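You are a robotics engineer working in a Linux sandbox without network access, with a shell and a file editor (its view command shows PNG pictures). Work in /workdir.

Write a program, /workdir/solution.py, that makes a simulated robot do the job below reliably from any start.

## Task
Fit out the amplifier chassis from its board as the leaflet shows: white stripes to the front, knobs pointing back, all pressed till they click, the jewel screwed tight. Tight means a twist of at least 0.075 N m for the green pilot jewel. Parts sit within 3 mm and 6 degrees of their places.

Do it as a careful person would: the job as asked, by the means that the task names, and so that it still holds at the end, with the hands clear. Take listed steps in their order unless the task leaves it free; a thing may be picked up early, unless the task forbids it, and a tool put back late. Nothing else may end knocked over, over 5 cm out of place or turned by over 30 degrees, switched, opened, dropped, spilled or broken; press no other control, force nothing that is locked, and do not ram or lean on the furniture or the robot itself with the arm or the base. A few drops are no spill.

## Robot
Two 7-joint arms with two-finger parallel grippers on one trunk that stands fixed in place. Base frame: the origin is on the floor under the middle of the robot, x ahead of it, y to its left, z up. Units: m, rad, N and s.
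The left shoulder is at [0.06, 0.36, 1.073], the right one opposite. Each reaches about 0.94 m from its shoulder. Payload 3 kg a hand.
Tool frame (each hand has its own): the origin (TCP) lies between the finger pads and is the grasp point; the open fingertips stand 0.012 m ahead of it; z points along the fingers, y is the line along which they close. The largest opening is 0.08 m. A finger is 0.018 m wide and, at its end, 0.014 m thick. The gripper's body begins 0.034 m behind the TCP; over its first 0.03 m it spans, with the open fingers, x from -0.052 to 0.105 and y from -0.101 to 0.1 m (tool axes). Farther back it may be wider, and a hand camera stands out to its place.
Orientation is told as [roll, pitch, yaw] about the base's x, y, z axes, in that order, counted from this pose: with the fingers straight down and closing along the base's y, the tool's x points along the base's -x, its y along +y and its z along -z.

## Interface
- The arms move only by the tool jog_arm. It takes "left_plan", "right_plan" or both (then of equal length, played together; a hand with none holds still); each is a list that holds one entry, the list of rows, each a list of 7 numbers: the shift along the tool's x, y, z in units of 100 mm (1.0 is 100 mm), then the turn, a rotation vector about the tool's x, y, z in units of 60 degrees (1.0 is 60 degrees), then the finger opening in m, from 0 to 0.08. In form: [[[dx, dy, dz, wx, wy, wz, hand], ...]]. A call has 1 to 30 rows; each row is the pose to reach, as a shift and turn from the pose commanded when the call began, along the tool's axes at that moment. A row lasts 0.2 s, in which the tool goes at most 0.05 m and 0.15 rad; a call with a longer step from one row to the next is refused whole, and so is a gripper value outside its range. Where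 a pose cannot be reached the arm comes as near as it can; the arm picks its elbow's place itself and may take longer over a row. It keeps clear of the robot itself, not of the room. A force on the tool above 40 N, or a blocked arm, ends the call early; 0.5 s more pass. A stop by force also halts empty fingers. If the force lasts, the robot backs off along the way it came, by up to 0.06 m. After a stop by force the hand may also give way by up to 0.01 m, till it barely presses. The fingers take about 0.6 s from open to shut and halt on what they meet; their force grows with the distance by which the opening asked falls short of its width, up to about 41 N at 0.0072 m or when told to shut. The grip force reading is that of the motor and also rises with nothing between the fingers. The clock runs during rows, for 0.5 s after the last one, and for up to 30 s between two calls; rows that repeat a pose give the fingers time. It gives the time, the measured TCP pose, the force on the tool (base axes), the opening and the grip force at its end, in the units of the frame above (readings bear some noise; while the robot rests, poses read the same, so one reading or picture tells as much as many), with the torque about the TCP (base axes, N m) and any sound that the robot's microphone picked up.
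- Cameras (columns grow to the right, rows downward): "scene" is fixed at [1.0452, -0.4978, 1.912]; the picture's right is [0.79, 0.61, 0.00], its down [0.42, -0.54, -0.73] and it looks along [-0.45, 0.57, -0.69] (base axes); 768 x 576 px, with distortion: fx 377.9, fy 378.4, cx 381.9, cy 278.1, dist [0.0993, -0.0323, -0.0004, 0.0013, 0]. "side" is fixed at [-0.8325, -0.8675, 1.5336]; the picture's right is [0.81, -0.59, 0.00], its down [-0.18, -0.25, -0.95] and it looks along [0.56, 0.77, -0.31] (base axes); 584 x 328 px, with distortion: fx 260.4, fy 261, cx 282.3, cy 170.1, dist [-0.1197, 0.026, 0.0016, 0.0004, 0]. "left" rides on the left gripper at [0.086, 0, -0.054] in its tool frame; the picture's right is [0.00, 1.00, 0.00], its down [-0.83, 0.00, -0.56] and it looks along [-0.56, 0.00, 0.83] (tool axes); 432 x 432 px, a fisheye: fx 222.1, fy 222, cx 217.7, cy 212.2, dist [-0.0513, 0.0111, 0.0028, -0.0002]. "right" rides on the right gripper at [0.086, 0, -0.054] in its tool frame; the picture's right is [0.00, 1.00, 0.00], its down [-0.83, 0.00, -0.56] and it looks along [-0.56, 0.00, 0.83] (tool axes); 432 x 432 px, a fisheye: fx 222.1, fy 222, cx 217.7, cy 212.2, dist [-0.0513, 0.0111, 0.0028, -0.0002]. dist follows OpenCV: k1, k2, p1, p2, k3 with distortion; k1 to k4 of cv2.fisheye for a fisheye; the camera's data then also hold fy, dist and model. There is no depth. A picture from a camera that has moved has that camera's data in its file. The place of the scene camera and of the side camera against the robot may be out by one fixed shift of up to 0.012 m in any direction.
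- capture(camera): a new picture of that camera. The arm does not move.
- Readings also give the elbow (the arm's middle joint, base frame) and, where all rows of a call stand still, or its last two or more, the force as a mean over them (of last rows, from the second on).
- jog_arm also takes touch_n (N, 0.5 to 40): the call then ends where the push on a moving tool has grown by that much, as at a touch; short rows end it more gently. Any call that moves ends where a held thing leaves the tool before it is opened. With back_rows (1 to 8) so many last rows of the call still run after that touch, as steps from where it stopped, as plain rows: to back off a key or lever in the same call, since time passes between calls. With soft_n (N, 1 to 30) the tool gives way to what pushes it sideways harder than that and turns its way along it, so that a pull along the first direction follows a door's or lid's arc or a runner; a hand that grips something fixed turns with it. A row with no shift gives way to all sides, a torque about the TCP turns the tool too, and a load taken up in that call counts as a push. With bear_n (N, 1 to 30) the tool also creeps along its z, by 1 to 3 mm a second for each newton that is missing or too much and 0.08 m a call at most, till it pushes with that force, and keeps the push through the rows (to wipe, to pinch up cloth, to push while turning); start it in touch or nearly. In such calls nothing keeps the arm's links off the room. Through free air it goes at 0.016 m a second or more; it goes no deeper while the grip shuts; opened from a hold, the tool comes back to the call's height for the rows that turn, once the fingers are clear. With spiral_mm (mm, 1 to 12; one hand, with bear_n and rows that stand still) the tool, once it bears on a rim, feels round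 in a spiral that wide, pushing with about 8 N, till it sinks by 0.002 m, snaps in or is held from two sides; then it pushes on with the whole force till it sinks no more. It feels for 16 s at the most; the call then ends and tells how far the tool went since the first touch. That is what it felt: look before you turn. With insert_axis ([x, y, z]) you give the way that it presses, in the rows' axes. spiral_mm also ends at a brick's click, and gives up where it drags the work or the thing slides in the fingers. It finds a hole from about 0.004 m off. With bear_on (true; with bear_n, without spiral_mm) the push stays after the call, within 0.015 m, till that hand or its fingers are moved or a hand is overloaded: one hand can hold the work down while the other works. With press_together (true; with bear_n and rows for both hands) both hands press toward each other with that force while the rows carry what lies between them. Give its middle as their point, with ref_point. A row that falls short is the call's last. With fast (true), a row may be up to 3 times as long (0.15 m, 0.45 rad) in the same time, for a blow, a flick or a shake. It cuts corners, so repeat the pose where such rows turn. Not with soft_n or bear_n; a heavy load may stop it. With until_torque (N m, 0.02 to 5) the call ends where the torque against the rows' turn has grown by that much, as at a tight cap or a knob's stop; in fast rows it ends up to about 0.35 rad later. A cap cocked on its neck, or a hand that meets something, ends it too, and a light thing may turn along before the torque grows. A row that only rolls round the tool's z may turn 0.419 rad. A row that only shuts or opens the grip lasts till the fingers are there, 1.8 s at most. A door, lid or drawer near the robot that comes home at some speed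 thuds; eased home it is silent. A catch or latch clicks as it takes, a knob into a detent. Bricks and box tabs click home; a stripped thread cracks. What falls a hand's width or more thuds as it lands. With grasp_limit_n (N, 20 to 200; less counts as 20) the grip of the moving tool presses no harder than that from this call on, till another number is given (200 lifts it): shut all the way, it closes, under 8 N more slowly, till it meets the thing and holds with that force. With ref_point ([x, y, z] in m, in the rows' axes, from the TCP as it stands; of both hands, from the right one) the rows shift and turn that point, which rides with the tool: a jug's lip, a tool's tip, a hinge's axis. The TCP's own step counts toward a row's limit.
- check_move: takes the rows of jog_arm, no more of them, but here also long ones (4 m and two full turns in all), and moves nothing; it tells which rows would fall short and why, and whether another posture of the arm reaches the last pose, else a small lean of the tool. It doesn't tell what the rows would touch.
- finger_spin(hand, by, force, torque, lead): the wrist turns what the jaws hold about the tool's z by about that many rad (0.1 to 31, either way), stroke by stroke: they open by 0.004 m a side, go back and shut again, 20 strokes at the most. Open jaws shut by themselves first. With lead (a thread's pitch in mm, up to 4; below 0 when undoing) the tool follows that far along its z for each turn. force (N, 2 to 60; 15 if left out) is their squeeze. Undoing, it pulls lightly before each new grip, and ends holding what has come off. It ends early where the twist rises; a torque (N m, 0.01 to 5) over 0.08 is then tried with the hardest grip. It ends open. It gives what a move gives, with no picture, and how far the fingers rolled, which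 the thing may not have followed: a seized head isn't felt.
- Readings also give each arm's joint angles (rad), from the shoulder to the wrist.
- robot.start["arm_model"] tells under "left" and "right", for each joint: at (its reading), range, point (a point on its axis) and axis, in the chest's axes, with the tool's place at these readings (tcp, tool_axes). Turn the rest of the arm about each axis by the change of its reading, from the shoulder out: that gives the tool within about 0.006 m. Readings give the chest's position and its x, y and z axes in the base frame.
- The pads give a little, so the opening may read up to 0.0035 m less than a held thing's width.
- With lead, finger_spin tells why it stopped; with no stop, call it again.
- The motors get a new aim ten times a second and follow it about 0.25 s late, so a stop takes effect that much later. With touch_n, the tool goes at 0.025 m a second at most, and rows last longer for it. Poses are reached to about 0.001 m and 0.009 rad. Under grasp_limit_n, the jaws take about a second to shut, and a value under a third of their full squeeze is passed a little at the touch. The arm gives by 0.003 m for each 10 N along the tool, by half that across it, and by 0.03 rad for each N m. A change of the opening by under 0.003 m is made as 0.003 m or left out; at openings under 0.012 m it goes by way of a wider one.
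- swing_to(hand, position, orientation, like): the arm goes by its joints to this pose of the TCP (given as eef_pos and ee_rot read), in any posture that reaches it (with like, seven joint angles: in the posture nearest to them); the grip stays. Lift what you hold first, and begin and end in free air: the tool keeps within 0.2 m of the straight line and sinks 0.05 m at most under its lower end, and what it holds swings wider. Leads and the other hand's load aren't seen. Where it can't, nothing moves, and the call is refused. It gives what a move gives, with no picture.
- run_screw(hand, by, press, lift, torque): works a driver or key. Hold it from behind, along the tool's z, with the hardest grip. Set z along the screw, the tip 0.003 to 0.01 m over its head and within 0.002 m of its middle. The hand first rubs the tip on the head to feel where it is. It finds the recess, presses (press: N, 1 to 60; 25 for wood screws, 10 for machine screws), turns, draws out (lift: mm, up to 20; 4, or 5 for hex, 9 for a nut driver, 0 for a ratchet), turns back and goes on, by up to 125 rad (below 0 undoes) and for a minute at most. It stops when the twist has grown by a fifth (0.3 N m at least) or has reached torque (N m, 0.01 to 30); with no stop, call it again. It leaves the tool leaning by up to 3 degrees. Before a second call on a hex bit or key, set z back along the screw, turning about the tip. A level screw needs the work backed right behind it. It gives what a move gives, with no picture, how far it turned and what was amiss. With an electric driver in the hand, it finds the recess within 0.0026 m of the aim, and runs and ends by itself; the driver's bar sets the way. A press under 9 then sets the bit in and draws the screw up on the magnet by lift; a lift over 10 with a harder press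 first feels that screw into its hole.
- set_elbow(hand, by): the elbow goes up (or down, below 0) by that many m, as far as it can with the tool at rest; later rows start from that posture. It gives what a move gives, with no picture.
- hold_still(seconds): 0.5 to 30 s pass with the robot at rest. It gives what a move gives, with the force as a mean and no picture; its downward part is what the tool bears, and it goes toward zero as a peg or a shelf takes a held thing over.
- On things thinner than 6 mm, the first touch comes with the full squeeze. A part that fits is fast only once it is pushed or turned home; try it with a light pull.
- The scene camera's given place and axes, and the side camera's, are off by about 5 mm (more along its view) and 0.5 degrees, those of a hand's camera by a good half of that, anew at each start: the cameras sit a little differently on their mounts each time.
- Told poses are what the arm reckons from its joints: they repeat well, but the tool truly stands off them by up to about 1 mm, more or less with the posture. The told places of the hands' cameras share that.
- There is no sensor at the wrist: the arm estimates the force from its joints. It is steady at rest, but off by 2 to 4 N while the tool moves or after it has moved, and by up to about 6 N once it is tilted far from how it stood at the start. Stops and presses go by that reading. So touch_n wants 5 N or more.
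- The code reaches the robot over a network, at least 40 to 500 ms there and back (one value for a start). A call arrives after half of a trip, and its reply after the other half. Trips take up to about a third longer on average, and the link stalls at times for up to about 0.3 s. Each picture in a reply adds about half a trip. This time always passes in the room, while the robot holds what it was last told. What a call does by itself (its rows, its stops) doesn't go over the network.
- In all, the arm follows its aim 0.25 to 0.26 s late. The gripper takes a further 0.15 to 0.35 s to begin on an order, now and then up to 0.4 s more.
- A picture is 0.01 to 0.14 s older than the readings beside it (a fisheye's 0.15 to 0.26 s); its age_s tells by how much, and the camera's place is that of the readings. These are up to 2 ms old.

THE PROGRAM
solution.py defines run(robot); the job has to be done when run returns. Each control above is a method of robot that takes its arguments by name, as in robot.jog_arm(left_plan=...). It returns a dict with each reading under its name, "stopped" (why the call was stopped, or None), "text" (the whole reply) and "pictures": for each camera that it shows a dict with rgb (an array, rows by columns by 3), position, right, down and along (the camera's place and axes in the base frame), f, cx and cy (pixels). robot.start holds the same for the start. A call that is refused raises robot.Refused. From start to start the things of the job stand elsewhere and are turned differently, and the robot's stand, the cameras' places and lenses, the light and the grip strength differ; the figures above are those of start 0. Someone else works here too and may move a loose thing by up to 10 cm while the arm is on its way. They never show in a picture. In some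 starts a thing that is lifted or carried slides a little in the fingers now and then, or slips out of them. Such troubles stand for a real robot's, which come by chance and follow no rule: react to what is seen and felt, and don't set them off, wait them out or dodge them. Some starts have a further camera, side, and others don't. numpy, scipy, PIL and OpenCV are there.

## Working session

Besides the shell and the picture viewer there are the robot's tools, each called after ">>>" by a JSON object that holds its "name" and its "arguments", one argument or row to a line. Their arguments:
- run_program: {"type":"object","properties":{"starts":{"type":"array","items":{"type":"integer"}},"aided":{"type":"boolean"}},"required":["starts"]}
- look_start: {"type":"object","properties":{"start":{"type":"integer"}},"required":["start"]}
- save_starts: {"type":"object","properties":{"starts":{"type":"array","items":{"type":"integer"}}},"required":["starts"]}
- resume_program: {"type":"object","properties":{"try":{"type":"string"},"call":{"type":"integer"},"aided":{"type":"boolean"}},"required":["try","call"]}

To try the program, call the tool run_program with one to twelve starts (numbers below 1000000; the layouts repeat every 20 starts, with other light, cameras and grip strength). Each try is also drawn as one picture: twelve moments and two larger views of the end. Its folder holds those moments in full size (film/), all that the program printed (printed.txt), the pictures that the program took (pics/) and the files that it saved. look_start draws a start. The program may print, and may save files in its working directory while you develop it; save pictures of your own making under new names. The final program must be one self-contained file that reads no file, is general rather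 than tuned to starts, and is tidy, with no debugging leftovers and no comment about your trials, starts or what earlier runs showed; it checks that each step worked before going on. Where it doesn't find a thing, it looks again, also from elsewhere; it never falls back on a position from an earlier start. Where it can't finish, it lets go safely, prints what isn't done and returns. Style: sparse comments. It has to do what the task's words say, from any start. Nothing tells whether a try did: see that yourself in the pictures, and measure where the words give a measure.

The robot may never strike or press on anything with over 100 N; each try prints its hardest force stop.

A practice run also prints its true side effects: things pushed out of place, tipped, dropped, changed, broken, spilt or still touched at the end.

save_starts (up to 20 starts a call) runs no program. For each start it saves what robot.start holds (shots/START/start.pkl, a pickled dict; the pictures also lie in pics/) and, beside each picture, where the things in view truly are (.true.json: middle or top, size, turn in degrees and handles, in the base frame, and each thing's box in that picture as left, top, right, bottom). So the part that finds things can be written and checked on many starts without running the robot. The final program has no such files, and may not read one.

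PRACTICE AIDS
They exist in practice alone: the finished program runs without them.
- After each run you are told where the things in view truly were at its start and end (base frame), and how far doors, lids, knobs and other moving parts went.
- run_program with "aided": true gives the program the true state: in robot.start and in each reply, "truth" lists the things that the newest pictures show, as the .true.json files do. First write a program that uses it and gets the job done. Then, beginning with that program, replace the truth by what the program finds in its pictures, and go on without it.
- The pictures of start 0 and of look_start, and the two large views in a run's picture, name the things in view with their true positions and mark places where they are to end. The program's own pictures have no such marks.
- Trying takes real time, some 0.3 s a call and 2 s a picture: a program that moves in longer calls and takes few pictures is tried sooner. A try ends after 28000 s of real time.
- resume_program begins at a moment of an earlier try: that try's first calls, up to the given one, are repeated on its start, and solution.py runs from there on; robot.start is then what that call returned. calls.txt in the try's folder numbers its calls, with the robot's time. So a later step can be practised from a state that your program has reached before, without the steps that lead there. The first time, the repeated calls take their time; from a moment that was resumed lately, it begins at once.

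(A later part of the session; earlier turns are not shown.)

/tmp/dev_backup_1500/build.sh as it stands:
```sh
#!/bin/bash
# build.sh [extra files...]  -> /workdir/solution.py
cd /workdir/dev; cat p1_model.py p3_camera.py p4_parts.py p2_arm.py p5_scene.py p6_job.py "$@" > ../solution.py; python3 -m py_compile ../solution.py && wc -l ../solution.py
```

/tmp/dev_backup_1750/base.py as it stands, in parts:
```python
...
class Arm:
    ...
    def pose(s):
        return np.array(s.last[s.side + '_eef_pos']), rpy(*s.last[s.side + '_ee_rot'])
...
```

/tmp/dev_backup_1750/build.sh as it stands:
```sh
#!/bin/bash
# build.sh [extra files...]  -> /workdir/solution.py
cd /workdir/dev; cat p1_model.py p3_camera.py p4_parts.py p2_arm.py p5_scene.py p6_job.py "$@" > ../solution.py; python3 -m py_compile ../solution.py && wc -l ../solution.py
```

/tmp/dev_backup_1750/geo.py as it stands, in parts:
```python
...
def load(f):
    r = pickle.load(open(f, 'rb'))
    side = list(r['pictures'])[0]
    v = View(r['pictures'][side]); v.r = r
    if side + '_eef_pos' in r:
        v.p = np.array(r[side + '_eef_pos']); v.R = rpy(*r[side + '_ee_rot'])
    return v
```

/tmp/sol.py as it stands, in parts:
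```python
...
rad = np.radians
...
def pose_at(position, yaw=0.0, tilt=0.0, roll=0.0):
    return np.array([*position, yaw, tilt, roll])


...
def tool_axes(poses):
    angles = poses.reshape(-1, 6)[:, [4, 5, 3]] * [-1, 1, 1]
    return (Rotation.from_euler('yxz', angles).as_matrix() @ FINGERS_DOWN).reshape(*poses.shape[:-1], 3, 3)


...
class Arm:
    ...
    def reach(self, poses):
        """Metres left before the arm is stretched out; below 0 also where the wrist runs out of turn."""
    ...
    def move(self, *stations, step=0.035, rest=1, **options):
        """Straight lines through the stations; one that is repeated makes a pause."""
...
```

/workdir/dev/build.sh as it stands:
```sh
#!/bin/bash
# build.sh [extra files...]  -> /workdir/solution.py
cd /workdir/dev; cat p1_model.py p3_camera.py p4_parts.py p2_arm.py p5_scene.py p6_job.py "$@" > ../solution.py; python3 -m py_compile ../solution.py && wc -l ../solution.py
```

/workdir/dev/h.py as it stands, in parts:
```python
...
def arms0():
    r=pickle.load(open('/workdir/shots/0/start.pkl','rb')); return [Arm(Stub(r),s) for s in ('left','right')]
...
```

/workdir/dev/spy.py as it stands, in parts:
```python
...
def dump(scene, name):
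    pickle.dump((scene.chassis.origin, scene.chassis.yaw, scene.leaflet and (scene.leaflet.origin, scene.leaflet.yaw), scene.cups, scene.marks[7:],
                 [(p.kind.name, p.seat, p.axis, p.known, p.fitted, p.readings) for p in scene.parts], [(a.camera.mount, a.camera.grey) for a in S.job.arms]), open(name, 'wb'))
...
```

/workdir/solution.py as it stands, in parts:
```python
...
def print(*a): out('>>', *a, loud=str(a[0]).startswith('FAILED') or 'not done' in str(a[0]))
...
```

```bash
cd /workdir/dev; W=175 ./lg 036_start41 315 500 | cut -c1-175 | grep -v -E 'inspect|bring|touch_n'; echo; W=175 ./lg 036_start46 305 380 | grep -v -E 'inspect|bring|touch_n'
```

```text
325.7 . l {'by': 1.5707963267948966, 'force': 15, 'torque': 0.1} [696.6 159.6 963.5] [0.5, 0.8, -0.3] 0.032 fingers rolled: 1.082 strokes: 3 stopped: the twist at the wrist ro
341.6 . l {'by': 0.5, 'force': 25, 'torque': 0.13} [697.1 159.5 963.1] [1.5, 0.7, 0.1] 0.032 fingers rolled: 0.035 strokes: 2 stopped: the twist at the wrist rose to the torqu
355.9 . l {'by': 0.5, 'force': 25, 'torque': 0.13} [697.1 159.4 962.3] [1.1, -1.2, 1.8] 0.032 fingers rolled: 0.035 strokes: 2 stopped: the twist at the wrist rose to the torq
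359.0 confirm #23 (0s) jewel err [0.6 0.2 0.6] truth yaw -60 tilt 0
359.0 >> fitted jewel
359.0 STEP knob True
359.0 plan #23 (0s) knob [681.3 290. 896.1] left take/put/tilt/turn [-21. -60. 20. -0.] rest None mark 39 0.70
363.5 check #24 (0s) strayed [('knob', 'err [-24.7 -59. 1.1] truth yaw 40 tilt 0')]
363.5 >> things round the knob have moved; trying again
381.0 check #27 (0s) strayed [('knob', 'err [-24.7 -59. 1.1] truth yaw 40 tilt 0')]
381.0 search ['knob']
381.0 found knob [707.4 349.4 893.1] err [ 1.4 0.4 -1.9] truth yaw 40 tilt 0
381.0 search #27 (3s) missing [] doubtful []
381.0 plan #27 (1s) knob [707.4 349.4 893.1] NONE mark 40 0.48
381.0 plan #27 (1s) knob [681.1 364.8 896.1] NONE mark -25 0.63
381.0 lift !! knob [707.4 349.4 893.1] [0.0, 0.0, 1.0] {'least': 0.003}
381.0 lift #27 (1s) no
381.0 lift !! knob [681.1 364.8 896.1] [0.0, 0.0, 1.0] {'least': 0.003}
381.0 lift #27 (1s) no
381.0 drag !! knob [707.4 349.4 893.1] [0.0, 0.0, 1.0] {}
381.0 way_out #27 (2s) none
381.0 drag #27 (3s) no
381.0 drag !! knob [681.1 364.8 896.1] [0.0, 0.0, 1.0] {}
381.0 way_out #27 (1s) [-15. -0. 0.]
398.8 . l {'bear_n': 4} [667.9 366.6 928.1] [4.3, -1.7, 9.0] 0.0 
417.4 check #30 (0s) strayed [('knob', 'err [18.1 -1.2 1.1] truth yaw -25 tilt 0')]
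417.4 search ['knob']
417.4 found knob [664.1 365.5 896.1] err [ 1.1 -0.5 1.1] truth yaw -25 tilt 0
417.4 search #30 (3s) missing [] doubtful []
417.4 plan #30 (1s) knob [707.4 349.4 893.1] NONE mark 40 0.48
417.4 plan #30 (0s) knob [664.1 365.5 896.1] left take/put/tilt/turn [20. 45. 10. -0.] rest None mark -25 0.71
424.3 take knob #31 [664.1 366.1 912.6][20 10 0] err [1.1 0.1 1.1] truth yaw -25 tilt 0 est -24.4 w 1.03
431.4 DROP at [674.2 261.6 993.8] None
435.6 >> the knob slipped out of the fingers; trying again
452.3 check #34 (0s) strayed [('knob', 'err [ 1.1 -22.3 82.3] truth yaw -20 tilt 0')]
452.3 search ['knob']
452.3 found knob [673.7 283.7 896.1] err [ 0.7 -0.3 1.1] truth yaw -20 tilt 0
452.3 search #34 (3s) missing [] doubtful []
452.3 plan #34 (0s) knob [673.7 283.7 896.1] left take/put/tilt/turn [-19. -0. 15. -0.] rest None mark -19 0.63
459.7 take knob #35 [673. 284.2 912.6][-19 15 0] err [-0. 0.2 1.1] truth yaw -20 tilt 0 est -18.6 w 0.91
496.7 confirm #40 (1s) knob err [0.1 0.3 1.1] truth yaw -1 tilt 0 est -1.2 w 0.74
496.7 >> fitted knob
496.7 STEP knob True
496.7 plan #40 (1s) knob [707.1 349.4 893.1] NONE mark 40 0.48
496.7 lift !! knob [707.1 349.4 893.1] [0.0, 0.0, 1.0] {'least': 0.003}
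496.7 lift #40 (1s) no
496.7 drag !! knob [707.1 349.4 893.1] [0.0, 0.0, 1.0] {}
496.7 way_out #40 (3s) none
496.7 drag #40 (3s) no
496.7 lift !! knob [707.1 349.4 893.1] [0.0, 0.0, 1.0] {'least': 0.0015}
496.7 lift #40 (1s) no
496.7 make_room !! knob [707.1 349.4 893.1] [0.0, 0.0, 1.0] {}
496.7 make_room #40 (2s) no
496.7 >> FAILED there is no way to move the knob
496.7 STEP power valve False
496.7 plan #40 (0s) power valve [826.3 290.2 910.1] left take/put/tilt/turn [-50. -65. 15. -0.] rest None mark 15 0.96

315.2 check #23 (0s) strayed [('knob', 'err [-43.8 -39.8 0.5] truth yaw 42 tilt 0')]
315.2 search ['knob']
315.2 found knob [723.4 329.9 895.5] err [-0.6 0.9 0.5] truth yaw 42 tilt 0
315.2 search #23 (2s) missing [] doubtful []
315.2 plan #23 (1s) knob [723.4 329.9 895.5] NONE mark 42 0.41
315.2 plan #23 (0s) knob [680.1 364.9 895.5] left take/put/tilt/turn [ 6. 30. 20. 0.] rest None mark -24 0.63
321.8 take knob #24 [679.8 365.1 912. ][ 6 20 0] err [-0.2 0.1 0.5] truth yaw -25 tilt 0 est -23.6 w 0.81
327.8 DROP at [684.1 286.7 994.1] thud
331.4 >> the knob slipped out of the fingers; trying again
342.1 check #27 (0s) strayed [('knob', 'err [ 0.1 -12.3 82.6] truth yaw -20 tilt 0')]
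342.1 search ['knob']
342.1 found knob [683.6 299.4 895.5] err [-0.4 0.4 0.5] truth yaw -20 tilt 0
342.1 search #27 (3s) missing [] doubtful []
342.1 plan #27 (0s) knob [683.6 299.4 895.5] left take/put/tilt/turn [-16. 5. 15. 0.] rest None mark -21 0.57
348.9 take knob #28 [683.8 299.6 912. ][-16 15 0] err [-0.2 0.6 0.5] truth yaw -20 tilt 0 est -20.2 w 0.79
378.1 confirm #33 (1s) knob err [-0.2 0.4 0.5] truth yaw -2 tilt 0 est -2.5 w 0.65
378.1 >> fitted knob
378.1 STEP knob False
378.1 plan #33 (1s) knob [723.4 330.4 895.5] NONE mark 42 0.41
378.1 lift !! knob [723.4 330.4 895.5] [0.0, 0.0, 1.0] {'least': 0.003}
378.1 lift #33 (1s) no
378.1 drag !! knob [723.4 330.4 895.5] [0.0, 0.0, 1.0] {}
378.1 way_out #33 (2s) [-60. -0. 0.]
378.1 drag #33 (3s) no
378.1 lift !! knob [723.4 330.4 895.5] [0.0, 0.0, 1.0] {'least': 0.0015}
378.1 lift #33 (1s) no
378.1 make_room !! knob [723.4 330.4 895.5] [0.0, 0.0, 1.0] {}
378.1 make_room #33 (2s) no
378.1 >> FAILED there is no way to move the knob
378.1 STEP power valve True
378.1 plan #33 (0s) power valve [824.6 291. 909.5] left take/put/tilt/turn [-53. -70. 20. 0.] rest None mark 17 0.81
```

```bash
cd /workdir/dev; W=185 ./lg 036_start42 1190 1300; echo; W=185 ./lg 036_start44 645 712; echo; W=185 ./lg 036_start45 1140 1210
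```

```text
1199.3 . r {'touch_n': 6} [ 718.4 -197.7 927.9] [0.4, -1.7, 1.2] 0.0 T
1201.2 . r {'bear_n': 4} [ 699.1 -198.3 925.4] [0.4, -2.0, 3.6] 0.0 
1216.3 check #125 (0s) strayed [('preamp valve', 'err [ 5.6 -0.2 0.1] truth yaw 8 tilt 91')]
1216.3 search ['preamp valve']
1216.3 found preamp valve [ 742.3 -195.3 903.1] [-0.99, -0.13, 0.05] err [ 2. 0.2 -1. ] truth yaw 8 tilt 91
1216.3 search #125 (4s) missing [] doubtful []
1216.3 seek #125 (5s) FALLEN [('preamval', [722, -198, 905], 91, -82)]
1216.3 lift !! preamp valve [ 742.3 -195.3 903.1] [-0.99, -0.13, 0.05] {'least': 0.003}
1216.3 lift #125 (1s) no
1216.3 drag !! preamp valve [ 742.3 -195.3 903.1] [-0.99, -0.13, 0.05] {}
1216.3 way_out #125 (0s) [-14.9 -2. 0. ]
1227.6 . r {'touch_n': 6} [ 709.3 -199. 926.4] [-0.8, -1.0, 2.6] 0.0 T
1229.6 . r {'bear_n': 4} [ 689.9 -202.3 926.9] [2.9, 0.3, 5.3] 0.0 
1247.8 check #128 (0s) strayed [('preamp valve', 'err [13. 1.2 -1. ] truth yaw 8 tilt 91')]
1247.8 search ['preamp valve']
1247.8 found preamp valve [ 730.9 -196.9 905. ] [-0.99, -0.12, 0.02] err [ 1.5 -0.2 0.4] truth yaw 8 tilt 91
1247.8 search #128 (4s) missing [] doubtful []
1247.8 seek #128 (5s) FALLEN [('preamval', [711, -199, 905], 91, -82)]
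1247.8 lift !! preamp valve [ 730.9 -196.9 905. ] [-0.99, -0.12, 0.02] {'least': 0.003}
1258.0 found preamp valve [ 730.7 -196.6 904.9] [-0.99, -0.13, 0.02] err [1.3 0. 0.4] truth yaw 8 tilt 91
1258.0 seek #129 (0s) FALLEN [('preamval', [711, -199, 905], 91, -82)]
1258.0 lift !! preamp valve [ 730.7 -196.6 904.9] [-0.99, -0.13, 0.02] {'least': 0.003}
1265.5 take preamp valve #129 [ 698. -201.3 911.6][ 7 10 4] err [1.3 0. 0.4] truth yaw 8 tilt 91
1273.3 hand_over right tilt -79 grip 33.2 off 5.9 err [0.9 0.1 0.9] truth yaw 7 tilt 91
1282.5 inspect #131 (0s) tilt -60.6 grip 27.2 err [-1.2 1.6 5.3] truth yaw 252 tilt 2
1282.5 >> FAILED the preamp valve cannot be handed over
1287.2 . r {} [ 669. 89.3 1094.7] [0.0, 0.5, 0.1] 0.0191 right hand out of reach, approached as far as the arm can: row 15 (row 15: !!
1288.2 . r {} [ 668.1 88.8 1094.8] [-0.5, 0.2, 0.1] 0.0191 right hand out of reach, approached as far as the arm can: row 1 (row 1: th !!
1291.1 Setback('the right arm was stopped on its way')

645.4 check #62 (0s) strayed [('power valve', 'err [ 3.2 -17.5 -0.1] truth yaw 268 tilt 91')]
645.4 search ['power valve']
645.4 found power valve [792.7 274.3 909.1] [-0.03, 1.0, 0.02] err [ 1.4 0.7 -1.1] truth yaw 268 tilt 91
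645.4 search #62 (6s) missing [] doubtful []
645.4 seek #62 (6s) FALLEN [('rectival', [720, 325, 910], 92, -60), ('powerval', [790, 311, 911], 91, 178)]
645.4 lift !! power valve [792.7 274.3 909.1] [-0.03, 1.0, 0.02] {'least': 0.003}
645.4 lift #62 (1s) no
645.4 drag !! power valve [792.7 274.3 909.1] [-0.03, 1.0, 0.02] {}
645.4 way_out #62 (6s) none
645.4 drag #62 (6s) no
645.4 lift !! power valve [792.7 274.3 909.1] [-0.03, 1.0, 0.02] {'least': 0.0015}
645.4 lift #62 (1s) no
645.4 make_room !! power valve [792.7 274.3 909.1] [-0.03, 1.0, 0.02] {}
645.4 make_room #62 (1s) no
645.4 >> FAILED there is no way to move the power valve
645.4 STEP rectifier True
645.4 seek #62 (0s) FALLEN [('rectival', [720, 325, 910], 92, -60), ('powerval', [790, 311, 911], 91, 178)]
645.4 lift !! rectifier [746.6 339.6 911.9] [-0.88, -0.47, -0.06] {'least': 0.003}
663.8 found rectifier [747. 339.9 912.4] [-0.87, -0.48, -0.11] err [ 3. 1.7 -0.5] truth yaw 30 tilt 92
663.8 seek #63 (0s) FALLEN [('rectival', [720, 325, 910], 92, -60), ('powerval', [790, 311, 911], 91, 178)]
663.8 lift !! rectifier [747. 339.9 912.4] [-0.87, -0.48, -0.11] {'least': 0.003}
667.5 take rectifier #63 [701.4 316.4 915.8][28 10 -9] err [ 3. 1.7 -0.5] truth yaw 30 tilt 92 est 0.0 w 0.00
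674.8 hand_over left tilt -86 grip 50.6 off 9.0 err [ 3.1 1.2 -1. ] truth yaw 28 tilt 92
682.8 inspect #65 (0s) tilt -86.2 grip 50.6 err [ 0.3 -2.1 -3.2] truth yaw 81 tilt 5
699.8 hand_over #66 (1s) right tilt 90 grip 23.0 off 0.0 err [ 0.5 -1.1 -2. ] truth yaw 81 tilt 5
699.8 hand_over right tilt 90 grip 23.0 off 0.0 err [ 0.5 -1.1 -2. ] truth yaw 81 tilt 5
708.9 inspect #68 (0s) tilt 96.0 grip 23.0 err [ 0. -0.2 -2.3] truth yaw 81 tilt 5
708.9 >> FAILED the rectifier cannot be handed over

1148.0 check #117 (0s) strayed [('preamp valve', 'err [29.5 0.2 0.7] truth yaw 4 tilt 91')]
1148.0 search ['preamp valve']
1148.0 found preamp valve [ 679.9 -150.9 905.3] [-1.0, -0.0, 0.0] err [ 1.4 -0.9 0.3] truth yaw 4 tilt 91
1148.0 search #117 (4s) missing [] doubtful []
1148.0 seek #117 (5s) FALLEN [('preamval', [660, -150, 905], 91, -86)]
1148.0 lift !! preamp valve [ 679.9 -150.9 905.3] [-1.0, -0.0, 0.0] {'least': 0.003}
1156.7 found preamp valve [ 680. -150.9 905.6] [-1.0, -0.0, 0.0] err [ 1.5 -0.9 0.6] truth yaw 4 tilt 91
1156.7 seek #118 (0s) FALLEN [('preamval', [660, -150, 905], 91, -86)]
1156.7 lift !! preamp valve [ 680. -150.9 905.6] [-1.0, -0.0, 0.0] {'least': 0.003}
1159.6 take preamp valve #118 [ 648. -150.9 911.6][0 0 0] err [ 1.5 -0.9 0.6] truth yaw 4 tilt 91
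1166.8 hand_over right tilt -90 grip 32.0 off 6.0 err [ 0.8 -0.2 0.8] truth yaw -1 tilt 91
1176.2 inspect #120 (0s) tilt -90.0 grip 32.0 err [ 0.2 -1.7 -1.6] truth yaw -67 tilt 1
1194.7 hand_over #121 (1s) left tilt 90 grip 5.0 off 0.0 err [ 0.2 -0.7 -0.4] truth yaw -67 tilt 1
1194.7 hand_over left tilt 90 grip 5.0 off 0.0 err [ 0.2 -0.7 -0.4] truth yaw -67 tilt 1
1205.5 inspect #123 (0s) tilt 90.0 grip 5.0 err [-0.5 -1. -0.6] truth yaw -67 tilt 0
1205.5 >> FAILED the preamp valve cannot be handed over
```

```bash
cd /workdir/runs; for f in 027*/log.txt 035*/log.txt 036*/log.txt; do grep -n -B2 'have moved' $f | grep -E 'strayed|have moved' | sed "s/^/${f:0:11} /; s/  */ /g" | cut -c1-210; done; grep -l -i 'moved' 01[23]*/log.txt 01[23]*/printed.txt; grep -h -E 'true (before|at)|!!!!' 013*/log.txt | cut -c1-150 | head -20
```

```text
027_start23 147: 632.4 >> things round the preamp valve have moved; trying again
027_start23 218: 858.3 >> things round the preamp valve have moved; trying again
027_start23 317:1113.9 >> things round the preamp valve have moved; trying again
027_start23 344:1186.9 >> things round the preamp valve have moved; trying again
027_start23 352:1217.4 >> things round the preamp valve have moved; trying again
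027_start23 414:1379.4 >> things round the preamp valve have moved; trying again
027_start25 189: 584.5 >> things round the power valve have moved; trying again
027_start25 207: 632.7 >> things round the power valve have moved; trying again
027_start25 255: 771.4 >> things round the rectifier have moved; trying again
027_start25 273: 822.1 >> things round the filter can have moved; trying again
027_start25 416:1349.3 >> things round the shield have moved; trying again
027_start26 149: 601.8 >> things round the preamp valve have moved; trying again
027_start26 175: 672.1 >> things round the preamp valve have moved; trying again
027_start26 210: 793.8 >> things round the preamp valve have moved; trying again
027_start30 56- 303.6 check #20 (0s) strayed [('knob', 'err [-51.4 -40.2 0.6] truth yaw 46 tilt 0')]
027_start30 57: 303.6 >> things round the knob have moved; trying again
027_start30 174- 805.1 check #74 (0s) strayed [('knob', 'err [-1.2 -8. 0.6] truth yaw 41 tilt 0')]
027_start30 175: 805.1 >> things round the filter can have moved; trying again
036_start41 69- 363.5 check #24 (0s) strayed [('knob', 'err [-24.7 -59. 1.1] truth yaw 40 tilt 0')]
036_start41 70: 363.5 >> things round the knob have moved; trying again
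036_start41 235: 927.1 >> things round the preamp valve have moved; trying again
036_start43 202- 871.7 check #81 (0s) strayed [('filter can', 'err [-2.7 44.6 23.5] truth yaw 178 tilt 90')]
036_start43 203: 871.7 >> things round the filter can have moved; trying again
036_start45 171: 822.8 >> things round the filter can have moved; trying again
036_start46 58- 300.2 check #20 (0s) strayed [('knob', 'err [-43.8 -39.8 0.5] truth yaw 42 tilt 0')]
036_start46 59: 300.2 >> things round the knob have moved; trying again
    true over knob #11: off [ 0.9 -2.3 -0.2] yaw -90.0 tilt 5 !!!!
    true hover knob #13: off [ 21. -50.   0.] yaw -116.0 tilt 0 !!!!
  NOSNAP !!!! shield
    true done shield #53: off [ 1.  3. 11.] yaw -113.0 tilt 2 !!!!
    true done jewel #4: off [-1. -3.  0.] yaw -112.0 tilt 0 !!!!
  NOSNAP !!!! knob
    true lifted preamp valve #46: off [ -0.1   0.4 -11. ] yaw -90.0 tilt 1 !!!!
    true over preamp valve #47: off [  0.    1.1 -10.6] yaw -49.0 tilt 2 !!!!
    true done jewel #4: off [-1. -6.  0.] yaw -111.0 tilt 0 !!!!
  CHASSIS !!!! [0.766, 0.049, 0.954] -90.0
    true done jewel #8: off [3. 0. 1.] yaw 41.0 tilt 0 !!!!
    true hover knob #9: off [4. 0. 0.] yaw -50.0 tilt 0 !!!!
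    true hover knob #14: off [4. 0. 0.] yaw -115.0 tilt 0 !!!!
    true hover power valve #19: off [ 4. -1.  0.] yaw -75.0 tilt 0 !!!!
    true hover power valve #24: off [ 4. -1.  0.] yaw -110.0 tilt 0 !!!!
    true hover rectifier #33: off [4. 0. 0.] yaw -120.0 tilt 0 !!!!
    true hover filter can #38: off [4. 0. 0.] yaw -65.0 tilt 0 !!!!
  TRAVEL !!!! False 0.014929377735262261 [ 0.75  -0.227  1.069] [ 0.74650581 -0.02795898  1.069     ]
    true over shield #55: off [  -0.7  -54.8 -117.5] yaw -90.0 tilt 0 !!!!
  LOST !!!!: t=401.3 p=[0.7507, -0.2271, 1.0644] F=[-1.1, -0.1, -0.5] w=0.0
```

```bash
cd /workdir/dev; for a in "39 815 1075" "40 690 840" "41 990 1140" "46 1270 1335"; do set -- $a; echo == $1; W=170 ./lg 036_start$1 $2 $3 | grep -E 'DROP|STEP|found|FAILED|have moved|heard: thud|!!$'; done
```

```text
== 39
815.3 >> FAILED no filter can was found
815.3 STEP preamp valve False
851.7 STEP preamp valve True
863.1 DROP at [ 825.2 -228.8 1012.8] None
881.5 found preamp valve [ 824.2 -227.7 905.2] err [-0.8 0.3 -0.3] truth yaw 0 tilt 0
917.7 STEP preamp valve False
943.5 STEP shield True
954.2 DROP at [ 748.8 -172.1 1066.9] thud
971.4 found shield [ 762.2 -165.3 907.7] [0.95, 0.31, -0.01] err [-1.3 -1.8 -1.5] truth yaw 19 tilt 90
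1023.6 STEP shield False
1067.5 STEP shield False
1067.5 >> FAILED there is no way to move the shield
== 40
706.1 STEP preamp valve True
723.4 DROP at [ 825.3 -172.4 1024.6] None
742.7 found preamp valve [ 773.3 -206.9 905.1] [0.31, 0.95, 0.04] err [-1.9 -4.3 0.9] truth yaw 255 tilt 91
776.9 STEP preamp valve True
788.6 DROP at [ 824.6 -282.9 1008.7] None
807.3 found preamp valve [ 824.3 -283.1 905.1] err [ 0.3 -1.1 -0.4] truth yaw -20 tilt 0
837.2 STEP preamp valve True
837.2 >> FAILED there is no way to move the preamp valve
837.2 STEP shield True
== 41
994.5 DROP at [ 794.6 -180.7 1010.1] None
1015.5 found preamp valve [ 797.4 -192.5 906.1] err [-0.6 -0.5 3.6] truth yaw 12 tilt 0
1072.2 . r {'touch_n': 30} [746.2 -29.3 990.8] [-3.2, -3.1, 1.0] 0.0195 heard: snap : the force on the tool passed its limit at 4 !!
1076.5 STEP preamp valve False
1138.5 found preamp valve [ 773.6 -136.5 905.7] [-0.01, -1.0, 0.03] err [-0.5 2. 1.3] truth yaw 94 tilt 91
1138.5 >> FAILED there is no way to move the preamp valve
1138.5 STEP shield True
== 46
1293.3 found shield [ 750.2 -282. 895.5] err [0.2 0. 0.5] truth yaw 0 tilt 0
1325.8 STEP shield True
1325.8 >> FAILED there is no way to move the shield
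```

```bash
cd /workdir/dev; python3 -c "
import pickle,pprint
r=pickle.load(open('/workdir/shots/0/start.pkl','rb')); m=r['arm_model']['left']
for k,v in m.items():
    if k=='joints':
        for j in v: print(j)
    else: print(k,v)
"; grep -rn 'along' old/* aided_job*.py base.py geo.py 2>/dev/null | head -8; grep -l check_move /workdir/runs/*/solution.py; cat mock.py | head -70; cat mkexp.sh upto.py
```

```text
at [0.10367, 0.03072, 0.00646, 1.64986, -0.00017, 1.46136, 0.1103]
range [[-2.86234, 2.86234], [-1.72788, 1.72788], [-2.86234, 2.86234], [0.10472, 3.03687], [-2.86234, 2.86234], [-0.57596, 3.12414], [-3.64774, 2.07694]]
point [[0.06, 0.36, 0.0], [0.06, 0.36, 0.0], [0.0696, 0.359, 0.3159], [0.1516, 0.3499, 0.3133], [0.54, 0.307, 0.3533], [0.54, 0.307, 0.3533], [0.6274, 0.2973, 0.2463]]
axis [[0.0, 0.0, -1.0], [0.1035, 0.9946, 0.0], [-0.0305, 0.0032, -0.9995], [0.1099, 0.9939, -0.0002], [-0.988, 0.1093, 0.1095], [0.1099, 0.9939, 0.0], [0.0002, 0.0, 1.0]]
slides [False, False, False, False, False, False, False]
tcp [0.6274, 0.2973, 0.1463]
tool_axes [[-1.0, -0.0001, 0.0002], [-0.0001, 1.0, 0.0], [-0.0002, 0.0, -1.0]]
old/p1_model.py:159:    along = arm @ fingers
old/p1_model.py:160:    across = arm - along * fingers
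old/p1_model.py:164:    return 0.7194 - np.hypot(np.linalg.norm(across) - 0.088, along)
old/p3_camera.py:20:        self.told_axes = Rotation.from_matrix([picture['right'], picture['down'], picture['along']]).as_matrix()
old/p4_parts.py:85:    along = np.sqrt(np.maximum(uu + vv - across ** 2, 0))
old/p4_parts.py:87:    edges = (seen * (across - along) / (across + along + EDGE)).sum(1) / (seen.sum(1) + 1e-9)
old/p4_parts.py:157:        along, across = ring(axis, turn + np.array([0, np.pi / 2]))
old/p4_parts.py:158:        band = yellow(top + outward[:, None, None] * along + sideways[:, None] * across)
"""kinematic stand-in with stubbed perception, to catch plain errors before a real run"""
import pickle,numpy as np,sys,os,time
os.makedirs('/tmp/mock',exist_ok=True); os.chdir('/tmp/mock'); sys.path.insert(0,'/workdir')
import solution as m
from solution import *
R=Rotation; D=FINGERS_DOWN
CH=Frame(np.array([0.765,0.05,0.943]),0.0)
KIT=[(JEWEL,.68,-.225,0),(KNOB,.68,.29,40),(KNOB,.68,.365,-25),(RECTIFIER,.75,.29,-30),(CAN,.75,.365,25),(POWER,.825,.29,15),(POWER,.825,.365,-20)]+[(k,x,y,0) for k,x in((PREAMP,.825),(SHIELD,.75)) for y in(-.172,-.227,-.282)]
class T:
    def __init__(s,k,x,y,t): s.kind=k; s.p=np.array([x,y,0.895+k.cup]); s.R=yawed(rad(t)); s.by=None; s.fit=False
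    turn=property(lambda s:np.arctan2(s.R[1,0],s.R[0,0]))
W=[T(*k) for k in KIT]
def near(kind,seat): return min((t for t in W if t.kind is kind),key=lambda t:np.linalg.norm(t.p-seat))
m.spot_chassis=lambda v:(0.8,CH); m.spot_leaflet=lambda v,c:(0.9,Frame(np.array([0.737,0.646,0.88]),0.0))
m.sightings=lambda *a:[1,2,3]; m.adjust=lambda c,*a:(CH,[0.2]); m.balance=lambda *a:0; m.printed_marks=lambda *a:[]; m.drift=lambda *a:None
def refine(kind,views,seat,axis,*a,**k):
    t=near(kind,seat); return (1.0,t.p.copy(),t.R[:,2].copy()) if np.linalg.norm(t.p-seat)<0.01 else (0.1,seat,axis)
m.refine=refine; m.in_hand=lambda view,pose,load:load; m.locate=lambda kind,views,seat,axis:refine(kind,views,seat,axis)
m.read_turn=lambda kind,v,seat,axis:(near(kind,seat).turn,0.1*(abs(near(kind,seat).turn)<1.7 or kind is KNOB))
def search(s,views,centre,half,least=0):
    for t in W:
        if inside(CH.local(t.p),centre,half) and not any(p.known and p.kind is t.kind and np.linalg.norm(p.seat-t.p)<0.01 for p in s.parts):
            for p in [p for p in s.parts if p.kind is t.kind and not p.known][:1]: p.put(t.p.copy(),t.R[:,2].copy(),views); s.read_mark(p,views)
    return []
Scene.search=search
class Robot:
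    class Refused(Exception): pass
    def __init__(s,drop=None):
        s.start=pickle.load(open('/workdir/shots/0/start.pkl','rb')); s.r=dict(s.start); s.rows=0; s.spun=0; s.lifts=0; s.drop=drop
    def jog_arm(s,**k):
        r=dict(s.r); r.update(stopped=None,text='',heard=None); side='left' if 'left_plan' in k else 'right'
        rows=np.array(k[side+'_plan'][0]); assert 1<=len(rows)<=30; s.rows+=len(rows); prev=np.zeros(7)
        p0=np.array(r[side+'_eef_pos']); A0=R.from_euler('xyz',r[side+'_ee_rot']).as_matrix()@D
        for row in rows:
            assert np.linalg.norm(row[:3]-prev[:3])<=0.5,row
            assert (R.from_rotvec(prev[3:6]*np.pi/3).inv()*R.from_rotvec(row[3:6]*np.pi/3)).magnitude()<=0.15; prev=row
            p=p0+A0@row[:3]/10; A=A0@R.from_rotvec(row[3:6]*np.pi/3).as_matrix(); w=row[6]; low=0
            for t in W:
                if w>0 and t.by and t.by[0]==side: t.by=None
                q=t.R.T@(p-t.p)
                if w==0 and r[side+'_width']>2*t.kind.radius and np.hypot(*q[:2])<0.008 and -0.003<q[2]<t.kind.height+0.003 and not (t.fit and t.kind is PREAMP):
                    t.by=(side,A.T@(t.p-p),A.T@t.R); s.lifts+=1; r[side+'_width']=2*t.kind.radius; s.z0=p[2]
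                if t.by and t.by[0]==side:
                    t.p,t.R=p+A@t.by[1],A@t.by[2]; w=2*t.kind.radius
                    floor=levels(CH.local(t.p))+0.943+t.kind.cup; place=[h for kk,xy,h in STEPS if kk is t.kind and apart(CH.at(xy),t.p)<0.003]
                    if place: floor=0.943+place[0]
                    low=max(floor-t.p[2],0)*('touch_n' in k and t.R[2,2]>0.9); t.p[2]+=low
                    if low and place and k['touch_n']>20: r['heard']='snap'; t.fit=True; print('   snap',t.kind.name,np.degrees(t.turn).round(1),t.R[2,2].round(4))
                    if s.drop and s.lifts==s.drop[0] and p[2]>s.z0+0.01:
                        t.by=None; w=0; t.p=np.array(s.drop[1]); a=unit(np.array(s.drop[2],float)); t.R=R.align_vectors([a],[UP])[0].as_matrix(); s.drop=None; r['stopped']='left the tool'
            if w==0 and 'touch_n' in k:
                under=[t for t in W if abs(t.R[2,2])<0.9 and apart(t.p+t.R[:,2]*t.kind.height/2,p)<0.05]
                tip=p+A@[0.009,0,0.012]
                low=max(under[0].p[2]+under[0].kind.radius-tip[2],0) if under else max(0.955-p[2],0); s.under=under
            if w==0 and 'bear_n' in k:
                for t in s.under: t.p=t.p+0.85*(p-r[side+'_eef_pos'])
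            r[side+'_eef_pos']=list(p+low*UP); r[side+'_ee_rot']=list(R.from_matrix(A@D).as_euler('xyz')); r[side+'_width']=w
            if low: r['stopped']="on the row's line"
            if r['stopped']: break
        r['time']=s.rows*0.2; s.r=r; return r
    def capture(s,camera): return dict(pictures={camera:s.start['pictures'][camera]})
    def finger_spin(s,**k): s.spun+=k['by']; return {**s.r,'text':'rose' if s.spun>18.8 else '','stopped':None}
if __name__=='__main__':
    if hasattr(m,'S'): m.S.keep=False
    r=Robot(eval(sys.argv[1]) if len(sys.argv)>1 else None); m.run(r); print(r.rows,'rows',sum(t.fit for t in W),'clicked')
#!/bin/bash
# mkexp.sh STATE.pk body.py : resume experiment with an embedded scene
python3 - "$1" <<'P' > /tmp/blob.py
import sys,base64,zlib
print('\n\nimport base64, zlib\nBLOB = zlib.decompress(base64.b64decode(%r))' % base64.b64encode(zlib.compress(open(sys.argv[1],'rb').read())))
P
./build.sh spy.py /tmp/blob.py "$2"


UPTO = 1
_fr = Arm.feel_round
def fr(arm, *a):
    def show(tag):
        arm.look(); k = arm.load.part.kind
        out(tag, f'#{S.n}', versus(k, *arm.load.at(arm.measured())))
    show('before spiral'); _fr(arm, *a); show('after spiral')
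Arm.feel_round = fr
def run(robot):
    job = Job(Spy(robot))
    def body():
        job.persist(job.survey)
        for kind, place, height in STEPS[:UPTO]:
            job.persist(job.advance, kind, np.array([*place, height])); print('fitted', kind.name)
    guarded(job, body)
```

```bash
cd /workdir/dev; cat > /tmp/exp_reach.py <<'E'


def run(robot):
    import pickle
    arm = Arm(robot, 'left'); arm.move(pose_at((0.6, 0.3, 1.1))); res = []
    for x, y, yaw, tilt in product((0.68, 0.74, 0.82, 0.88, 0.93), (0.1, 0.33), (-180, -75, -50, -25, 0, 25, 50, 75), (20, 30, 40, 50, 60)):
        goal = pose_at((x, y, 0.92 if y > 0.2 else 0.96), rad(yaw), rad(tilt) * (-1 if yaw == -180 else 1))
        batch, axes = np.linspace(arm.pose, goal, 29)[1:], tool_axes(arm.pose)
        turns = Rotation.from_matrix(axes.T @ tool_axes(batch)).as_rotvec() / rad(60)
        rows = np.c_[(batch[:, :3] - arm.pose[:3]) @ axes * 10, turns, np.full(len(batch), 0.08)]
        try: t = robot.check_move(left_plan=[rows.tolist()])['text']
        except robot.Refused as e: t = 'REF ' + str(e)
        res.append((goal, t))
    pickle.dump(res, open('reach.pk', 'wb'))
E
./build.sh /tmp/exp_reach.py
```

```text
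1704 ../solution.py
```

>>> {"name": "run_program", "arguments": {
  "starts": [0],
  "aided": true
}}

```text
start 0: the program ran to its end; ended at 176 s after 401 calls; force stops 0; side effects: none; picture: runs/037_start0/film.png
truly, at the start (base frame, m): blue filter can middle [0.75, 0.365, 0.934], turned -65.0 degrees; brown-based rectifier valve middle [0.75, 0.29, 0.937], turned -120.0 degrees; tall power valve middle [0.825, 0.29, 0.947], turned -75.0 degrees; tall power valve middle [0.825, 0.365, 0.947], turned -110.0 degrees; small preamp valve middle [0.825, -0.172, 0.924], turned -90.0 degrees; small preamp valve middle [0.825, -0.227, 0.924], turned -90.0 degrees; small preamp valve middle [0.825, -0.282, 0.924], turned -90.0 degrees; valve shield middle [0.75, -0.172, 0.926], turned -90.0 degrees; valve shield middle [0.75, -0.227, 0.926], turned -90.0 degrees; valve shield middle [0.75, -0.282, 0.926], turned -90.0 degrees; oxblood pointer knob middle [0.68, 0.29, 0.904], turned -50.0 degrees; oxblood pointer knob middle [0.68, 0.365, 0.904], turned -115.0 degrees; green pilot jewel middle [0.68, -0.225, 0.903], turned -90.0 degrees; amplifier chassis middle [0.763, 0.05, 0.954], turned -90.0 degrees; amplifier kit board middle [0.755, 0.05, 0.894], turned -90.0 degrees; amplifier leaflet middle [0.737, 0.646, 1.013], turned -91.0 degrees
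truly, at the end (base frame, m): blue filter can middle [0.75, 0.365, 0.934], turned -65.0 degrees; brown-based rectifier valve middle [0.75, 0.29, 0.937], turned -120.0 degrees; tall power valve middle [0.825, 0.29, 0.947], turned -75.0 degrees; tall power valve middle [0.825, 0.365, 0.947], turned -110.0 degrees; small preamp valve middle [0.825, -0.172, 0.924], turned -90.0 degrees; small preamp valve middle [0.825, -0.227, 0.924], turned -90.0 degrees; small preamp valve middle [0.825, -0.282, 0.924], turned -90.0 degrees; valve shield middle [0.75, -0.172, 0.926], turned -90.0 degrees; valve shield middle [0.75, -0.227, 0.926], turned -90.0 degrees; valve shield middle [0.75, -0.282, 0.926], turned -90.0 degrees; oxblood pointer knob middle [0.68, 0.29, 0.904], turned -50.0 degrees; oxblood pointer knob middle [0.68, 0.365, 0.904], turned -115.0 degrees; green pilot jewel middle [0.68, -0.225, 0.903], turned -90.0 degrees; amplifier chassis middle [0.763, 0.05, 0.954], turned -90.0 degrees; amplifier kit board middle [0.755, 0.05, 0.894], turned -90.0 degrees; amplifier leaflet middle [0.737, 0.646, 1.013], turned -91.0 degrees
```

```bash
cd /workdir/dev; cat > /tmp/r1.py <<'E'
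import sys; sys.path.insert(0,'/workdir/dev')
from h import *
import re,collections
res=pickle.load(open('/workdir/runs/037_start0/reach.pk','rb')); a=arms0()[0]
print(collections.Counter(re.sub(r'[-\d.]+','#',t)[:170] for g,t in res).most_common(8))
rows=[]
for g,t in res:
    x,y,z=tool_axes(g).T; arm=g[:3]-0.207*z-a.shoulder; al=arm@z; ac=arm-al*z
    left=0.7194-np.hypot(np.linalg.norm(ac)-0.088,al); ok='short' not in t or 'none' in t[:60] or 'every' in t[:60]
    rows.append((al,left,ok,g,t))
for lo in np.arange(0,0.6,0.05):
    s=[r for r in rows if lo<=r[0]<lo+0.05 and r[1]>0.008]; print(round(lo,2),len(s),sum(r[2] for r in s))
for r in [r for r in rows if r[1]>0.008 and not r[2]][:14]: print(round(r[0],2),round(r[1],3),(r[3][:3]*1000).round(),np.degrees(r[3][3:5]).round(),r[4][:150].replace('\n',' '))
E
python3 /tmp/r1.py
```

```text
[('every row is in reach', 342), ('left hand would fall short: row #, #, #, # (row #: the arm is stretched; short by # m and # rad; no clear posture reaches the last pose from here)', 11), ('left hand would fall short: row #, #, # (row #: the arm is stretched; short by # m and # rad; no clear posture reaches the last pose from here)', 10), ('left hand would fall short: row # (row #: the arm is stretched; short by # m and # rad; no clear posture reaches the last pose from here; it does with the tool turned by ', 9), ('left hand would fall short: row #, # (row #: the arm is stretched; short by # m and # rad; no clear posture reaches the last pose from here)', 9), ('left hand would fall short: row #, # (row #: the arm is stretched; short by # m and # rad; no clear posture reaches the last pose from here; it does with the tool turned ', 5), ('left hand would fall short: row #, #, #, #, # (row #: the arm is stretched; short by # m and #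 rad; no clear posture reaches the last pose from here)', 4), ('left hand would fall short: row #, #, #, #, #, # (row #: the arm is stretched; short by # m and # rad; no clear posture reaches the last pose from here)', 4)]
0.0 28 28
0.05 19 19
0.1 26 26
0.15 29 29
0.2 35 35
0.25 28 28
0.3 36 36
0.35 28 28
0.4 24 24
0.45 17 17
0.5 15 15
0.55 9 9
```

```bash
cd /workdir/dev; W=180 ./lg 036_start41 1138 1275 | head -44; echo ...; W=180 ./lg 036_start41 2300 2400 | head -20; echo; W=180 ./lg 036_start43 790 900 | grep -v -E 'search|seek'; for a in "39 638 700" "41 656 700"; do set -- $a; W=170 ./lg 036_start$1 $2 $3 | grep -E 'DROP|take'; done
```

```text
1138.5 check #112 (0s) strayed [('preamp valve', 'err [ -0.3 -16. 2.6] truth yaw 94 tilt 91')]
1138.5 search ['filter can', 'preamp valve']
1138.5 found preamp valve [ 773.6 -136.5 905.7] [-0.01, -1.0, 0.03] err [-0.5 2. 1.3] truth yaw 94 tilt 91
1138.5 search #112 (11s) missing ['filter can'] doubtful []
1138.5 seek #112 (12s) FALLEN [('filtecan', [736, 633, 16], 90, 48), ('preamval', [774, -157, 905], 91, 4)]
1138.5 lift !! preamp valve [ 773.6 -136.5 905.7] [-0.01, -1.0, 0.03] {'least': 0.003}
1138.5 lift #112 (1s) no
1138.5 drag !! preamp valve [ 773.6 -136.5 905.7] [-0.01, -1.0, 0.03] {}
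1138.5 way_out #112 (2s) none
1138.5 drag #112 (2s) no
1138.5 lift !! preamp valve [ 773.6 -136.5 905.7] [-0.01, -1.0, 0.03] {'least': 0.0015}
1138.5 lift #112 (1s) no
1138.5 make_room !! preamp valve [ 773.6 -136.5 905.7] [-0.01, -1.0, 0.03] {}
1138.5 make_room #112 (5s) no
1138.5 >> FAILED there is no way to move the preamp valve
1138.5 STEP shield True
1138.5 seek #112 (0s) FALLEN [('filtecan', [736, 633, 16], 90, 48), ('preamval', [774, -157, 905], 91, 4)]
1138.5 plan #112 (0s) shield [696.8 45.1 944.1] left take/put/tilt/turn [ 0. 35. 0. 35.] rest None mark 0 0.00
1166.4 take shield #113 [696. 45.2 996.1][0 0 0] err [0. 0.2 1.1] truth yaw -48 tilt 0
1173.7 DROP at [ 702.2 28.4 1062.4] None
1177.9 >> the shield slipped out of the fingers; trying again
1196.2 check #116 (0s) strayed [('shield', 'err [11.3 -1.8 67.4] truth yaw -32 tilt 0')]
1196.2 search ['filter can', 'shield']
1196.2 search #116 (11s) missing ['filter can', 'shield'] doubtful [(np.float64(0.68), '[690.9 30.1 944.1]')]
1222.7 check #119 (0s) strayed [('shield', 'err [11.3 -1.8 67.4] truth yaw -32 tilt 0')]
1222.7 search ['filter can', 'shield']
1222.7 search #119 (10s) missing ['filter can', 'shield'] doubtful [(np.float64(0.69), '[691. 30. 944.1]')]
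1251.8 check #122 (0s) strayed [('shield', 'err [11.3 -1.8 67.4] truth yaw -32 tilt 0')]
1251.8 search ['filter can', 'shield']
1251.8 search #122 (10s) missing ['filter can', 'shield'] doubtful []
...
2300.0 . l {} [ 666.2 -18.2 1033.1] [1.8, -1.9, -0.1] 0.0273 left hand out of reach, approached as far as the arm can: row 1 (row 1: the !!
2303.4 >> the left arm was stopped on its way; trying again
2303.4 hand_over left tilt -71 grip 55.0 off 8.5 err [ 0.3 -0.8 0.6] truth yaw 169 tilt 90
2306.5 . l {} [ 666.1 -19. 1032.8] [-0.3, -1.7, 0.1] 0.0273 left hand out of reach, approached as far as the arm can: row 9 (row 9: the !!
2307.5 . l {} [ 666.5 -18.2 1033.4] [0.4, -1.1, 1.9] 0.0273 left hand out of reach, approached as far as the arm can: row 1 (row 1: the !!
2311.0 >> the left arm was stopped on its way; trying again
2311.0 hand_over left tilt -71 grip 55.0 off 8.5 err [0.1 0.1 0.2] truth yaw 169 tilt 90
2314.2 . l {} [ 665. -18.7 1032.5] [0.0, -1.2, 1.4] 0.0273 left hand out of reach, approached as far as the arm can: row 9 (row 9: the !!
2315.2 . l {} [ 664.4 -17.6 1032.6] [-0.8, -0.4, 0.5] 0.0273 left hand out of reach, approached as far as the arm can: row 1 (row 1: the !!
2318.5 >> the left arm was stopped on its way; trying again
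2318.5 hand_over left tilt -71 grip 55.0 off 8.5 err [0.9 0.1 0.4] truth yaw 169 tilt 90
2321.7 . l {} [ 666.7 -19.3 1033.3] [0.4, -1.0, 2.2] 0.0273 left hand out of reach, approached as far as the arm can: row 9 (row 9: the !!
2322.7 . l {} [ 666.4 -18.5 1033.2] [1.4, -2.2, -0.1] 0.0273 left hand out of reach, approached as far as the arm can: row 1 (row 1: the !!
2326.0 >> the left arm was stopped on its way; trying again
2326.0 hand_over left tilt -71 grip 55.0 off 8.5 err [ 0.7 -0.6 0.9] truth yaw 169 tilt 90
2329.2 . l {} [ 667.2 -19.3 1032.7] [0.8, -2.6, 1.7] 0.0273 left hand out of reach, approached as far as the arm can: row 9 (row 9: the !!
2330.2 . l {} [ 665.8 -18.6 1033.4] [1.0, -0.4, 2.2] 0.0273 left hand out of reach, approached as far as the arm can: row 1 (row 1: the !!
2333.5 >> the left arm was stopped on its way; trying again
2333.5 hand_over left tilt -71 grip 55.0 off 8.5 err [ 0. -0.1 0.3] truth yaw 169 tilt 90
2336.7 . l {} [ 665.6 -19.3 1032.6] [1.6, -1.8, 0.8] 0.0273 left hand out of reach, approached as far as the arm can: row 9 (row 9: the !!

796.2 inspect #72 (0s) tilt 88.5 grip 30.2 err [-0.3 -1.5 1.1] truth yaw 239 tilt 1
813.9 hand_over #73 (1s) right tilt 90 grip 3.0 off 0.0 err [ 0.4 -0.5 1.7] truth yaw 239 tilt 1
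813.9 hand_over right tilt 90 grip 3.0 off 0.0 err [ 0.4 -1.5 1.7] truth yaw 239 tilt 1
821.8 inspect #75 (0s) tilt 110.0 grip 3.0 err [0.4 6.4 0.1] truth yaw 239 tilt 1
836.0 hand_over #76 (1s) left tilt -5 grip 50.0 off 0.0 err [ 1. 5.8 -0.5] truth yaw 239 tilt 1
836.0 stow 
836.0 set_down 
846.7 inspect #77 (0s) tilt -5.0 grip 50.0 err [-5.3 1.6 1.4] truth yaw -34 tilt 21
848.3 bring #77 (1s) home [750.7 290.2 959.5][-5 -5 0] chassis [765.9 50.5 943.5] -0.04
850.8 . l {'touch_n': 6} [751.5 290.2 971.4] [2.0, 1.3, 0.3] 0.031 T
852.1 . l {'touch_n': 9} [751.8 290.2 970.9] [2.1, 1.1, 0.2] 0.031 T
858.5 . l {'bear_n': 8, 'spiral_mm': 4} [751.3 293.6 963.7] [2.0, 0.2, 0.3] 0.0304 the left tool went since the first touch: [0.0001, 0.0034, -0.007] : it sank and bears again, or 
868.9 plan #80 (1s) filter can [751.3 293.6 909.5] left take/put/tilt/turn [ 75. -65. 0. 40.] rest [750.7 290.2 909.5] mark 0 0.00
871.7 check #81 (0s) strayed [('filter can', 'err [-2.7 44.6 23.5] truth yaw 178 tilt 90')]
871.7 >> things round the filter can have moved; trying again
885.9 check #84 (0s) strayed [('filter can', 'err [-2.7 44.6 23.5] truth yaw 178 tilt 90')]
885.9 found filter can [729.4 249.1 911.9] [1.0, 0.0, -0.0] err [0.4 0.1 0.9] truth yaw 178 tilt 90
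885.9 lift !! filter can [729.4 249.1 911.9] [1.0, 0.0, -0.0] {'least': 0.003}
885.9 lift #84 (1s) no
885.9 drag !! filter can [729.4 249.1 911.9] [1.0, 0.0, -0.0] {}
885.9 way_out #84 (5s) [-86.5 24.8 0. ]
638.8 plan #55 (0s) filter can [751.7 364.6 909.2] left take/put/tilt/turn [56. 30. 5. -0.] rest None mark 26 0.57
644.7 take filter can #56 [751.4 364.9 959.2][56 5 0] err [ 1.4 -0.1 0.2] truth yaw 25 tilt 0 est 26.2 w 1.10
652.7 DROP at [ 690.9 267. 1015.7] None
656.7 plan #56 (0s) filter can [750.2 365.7 910.1] left take/put/tilt/turn [61. 35. 5. -0.] rest None mark 26 0.57
660.5 take filter can #57 [750. 365.7 960.1][61 5 0] err [0. 0.7 1.1] truth yaw 25 tilt 0 est 26.8 w 0.99
668.9 DROP at [ 697.5 243.8 1024.9] None
```

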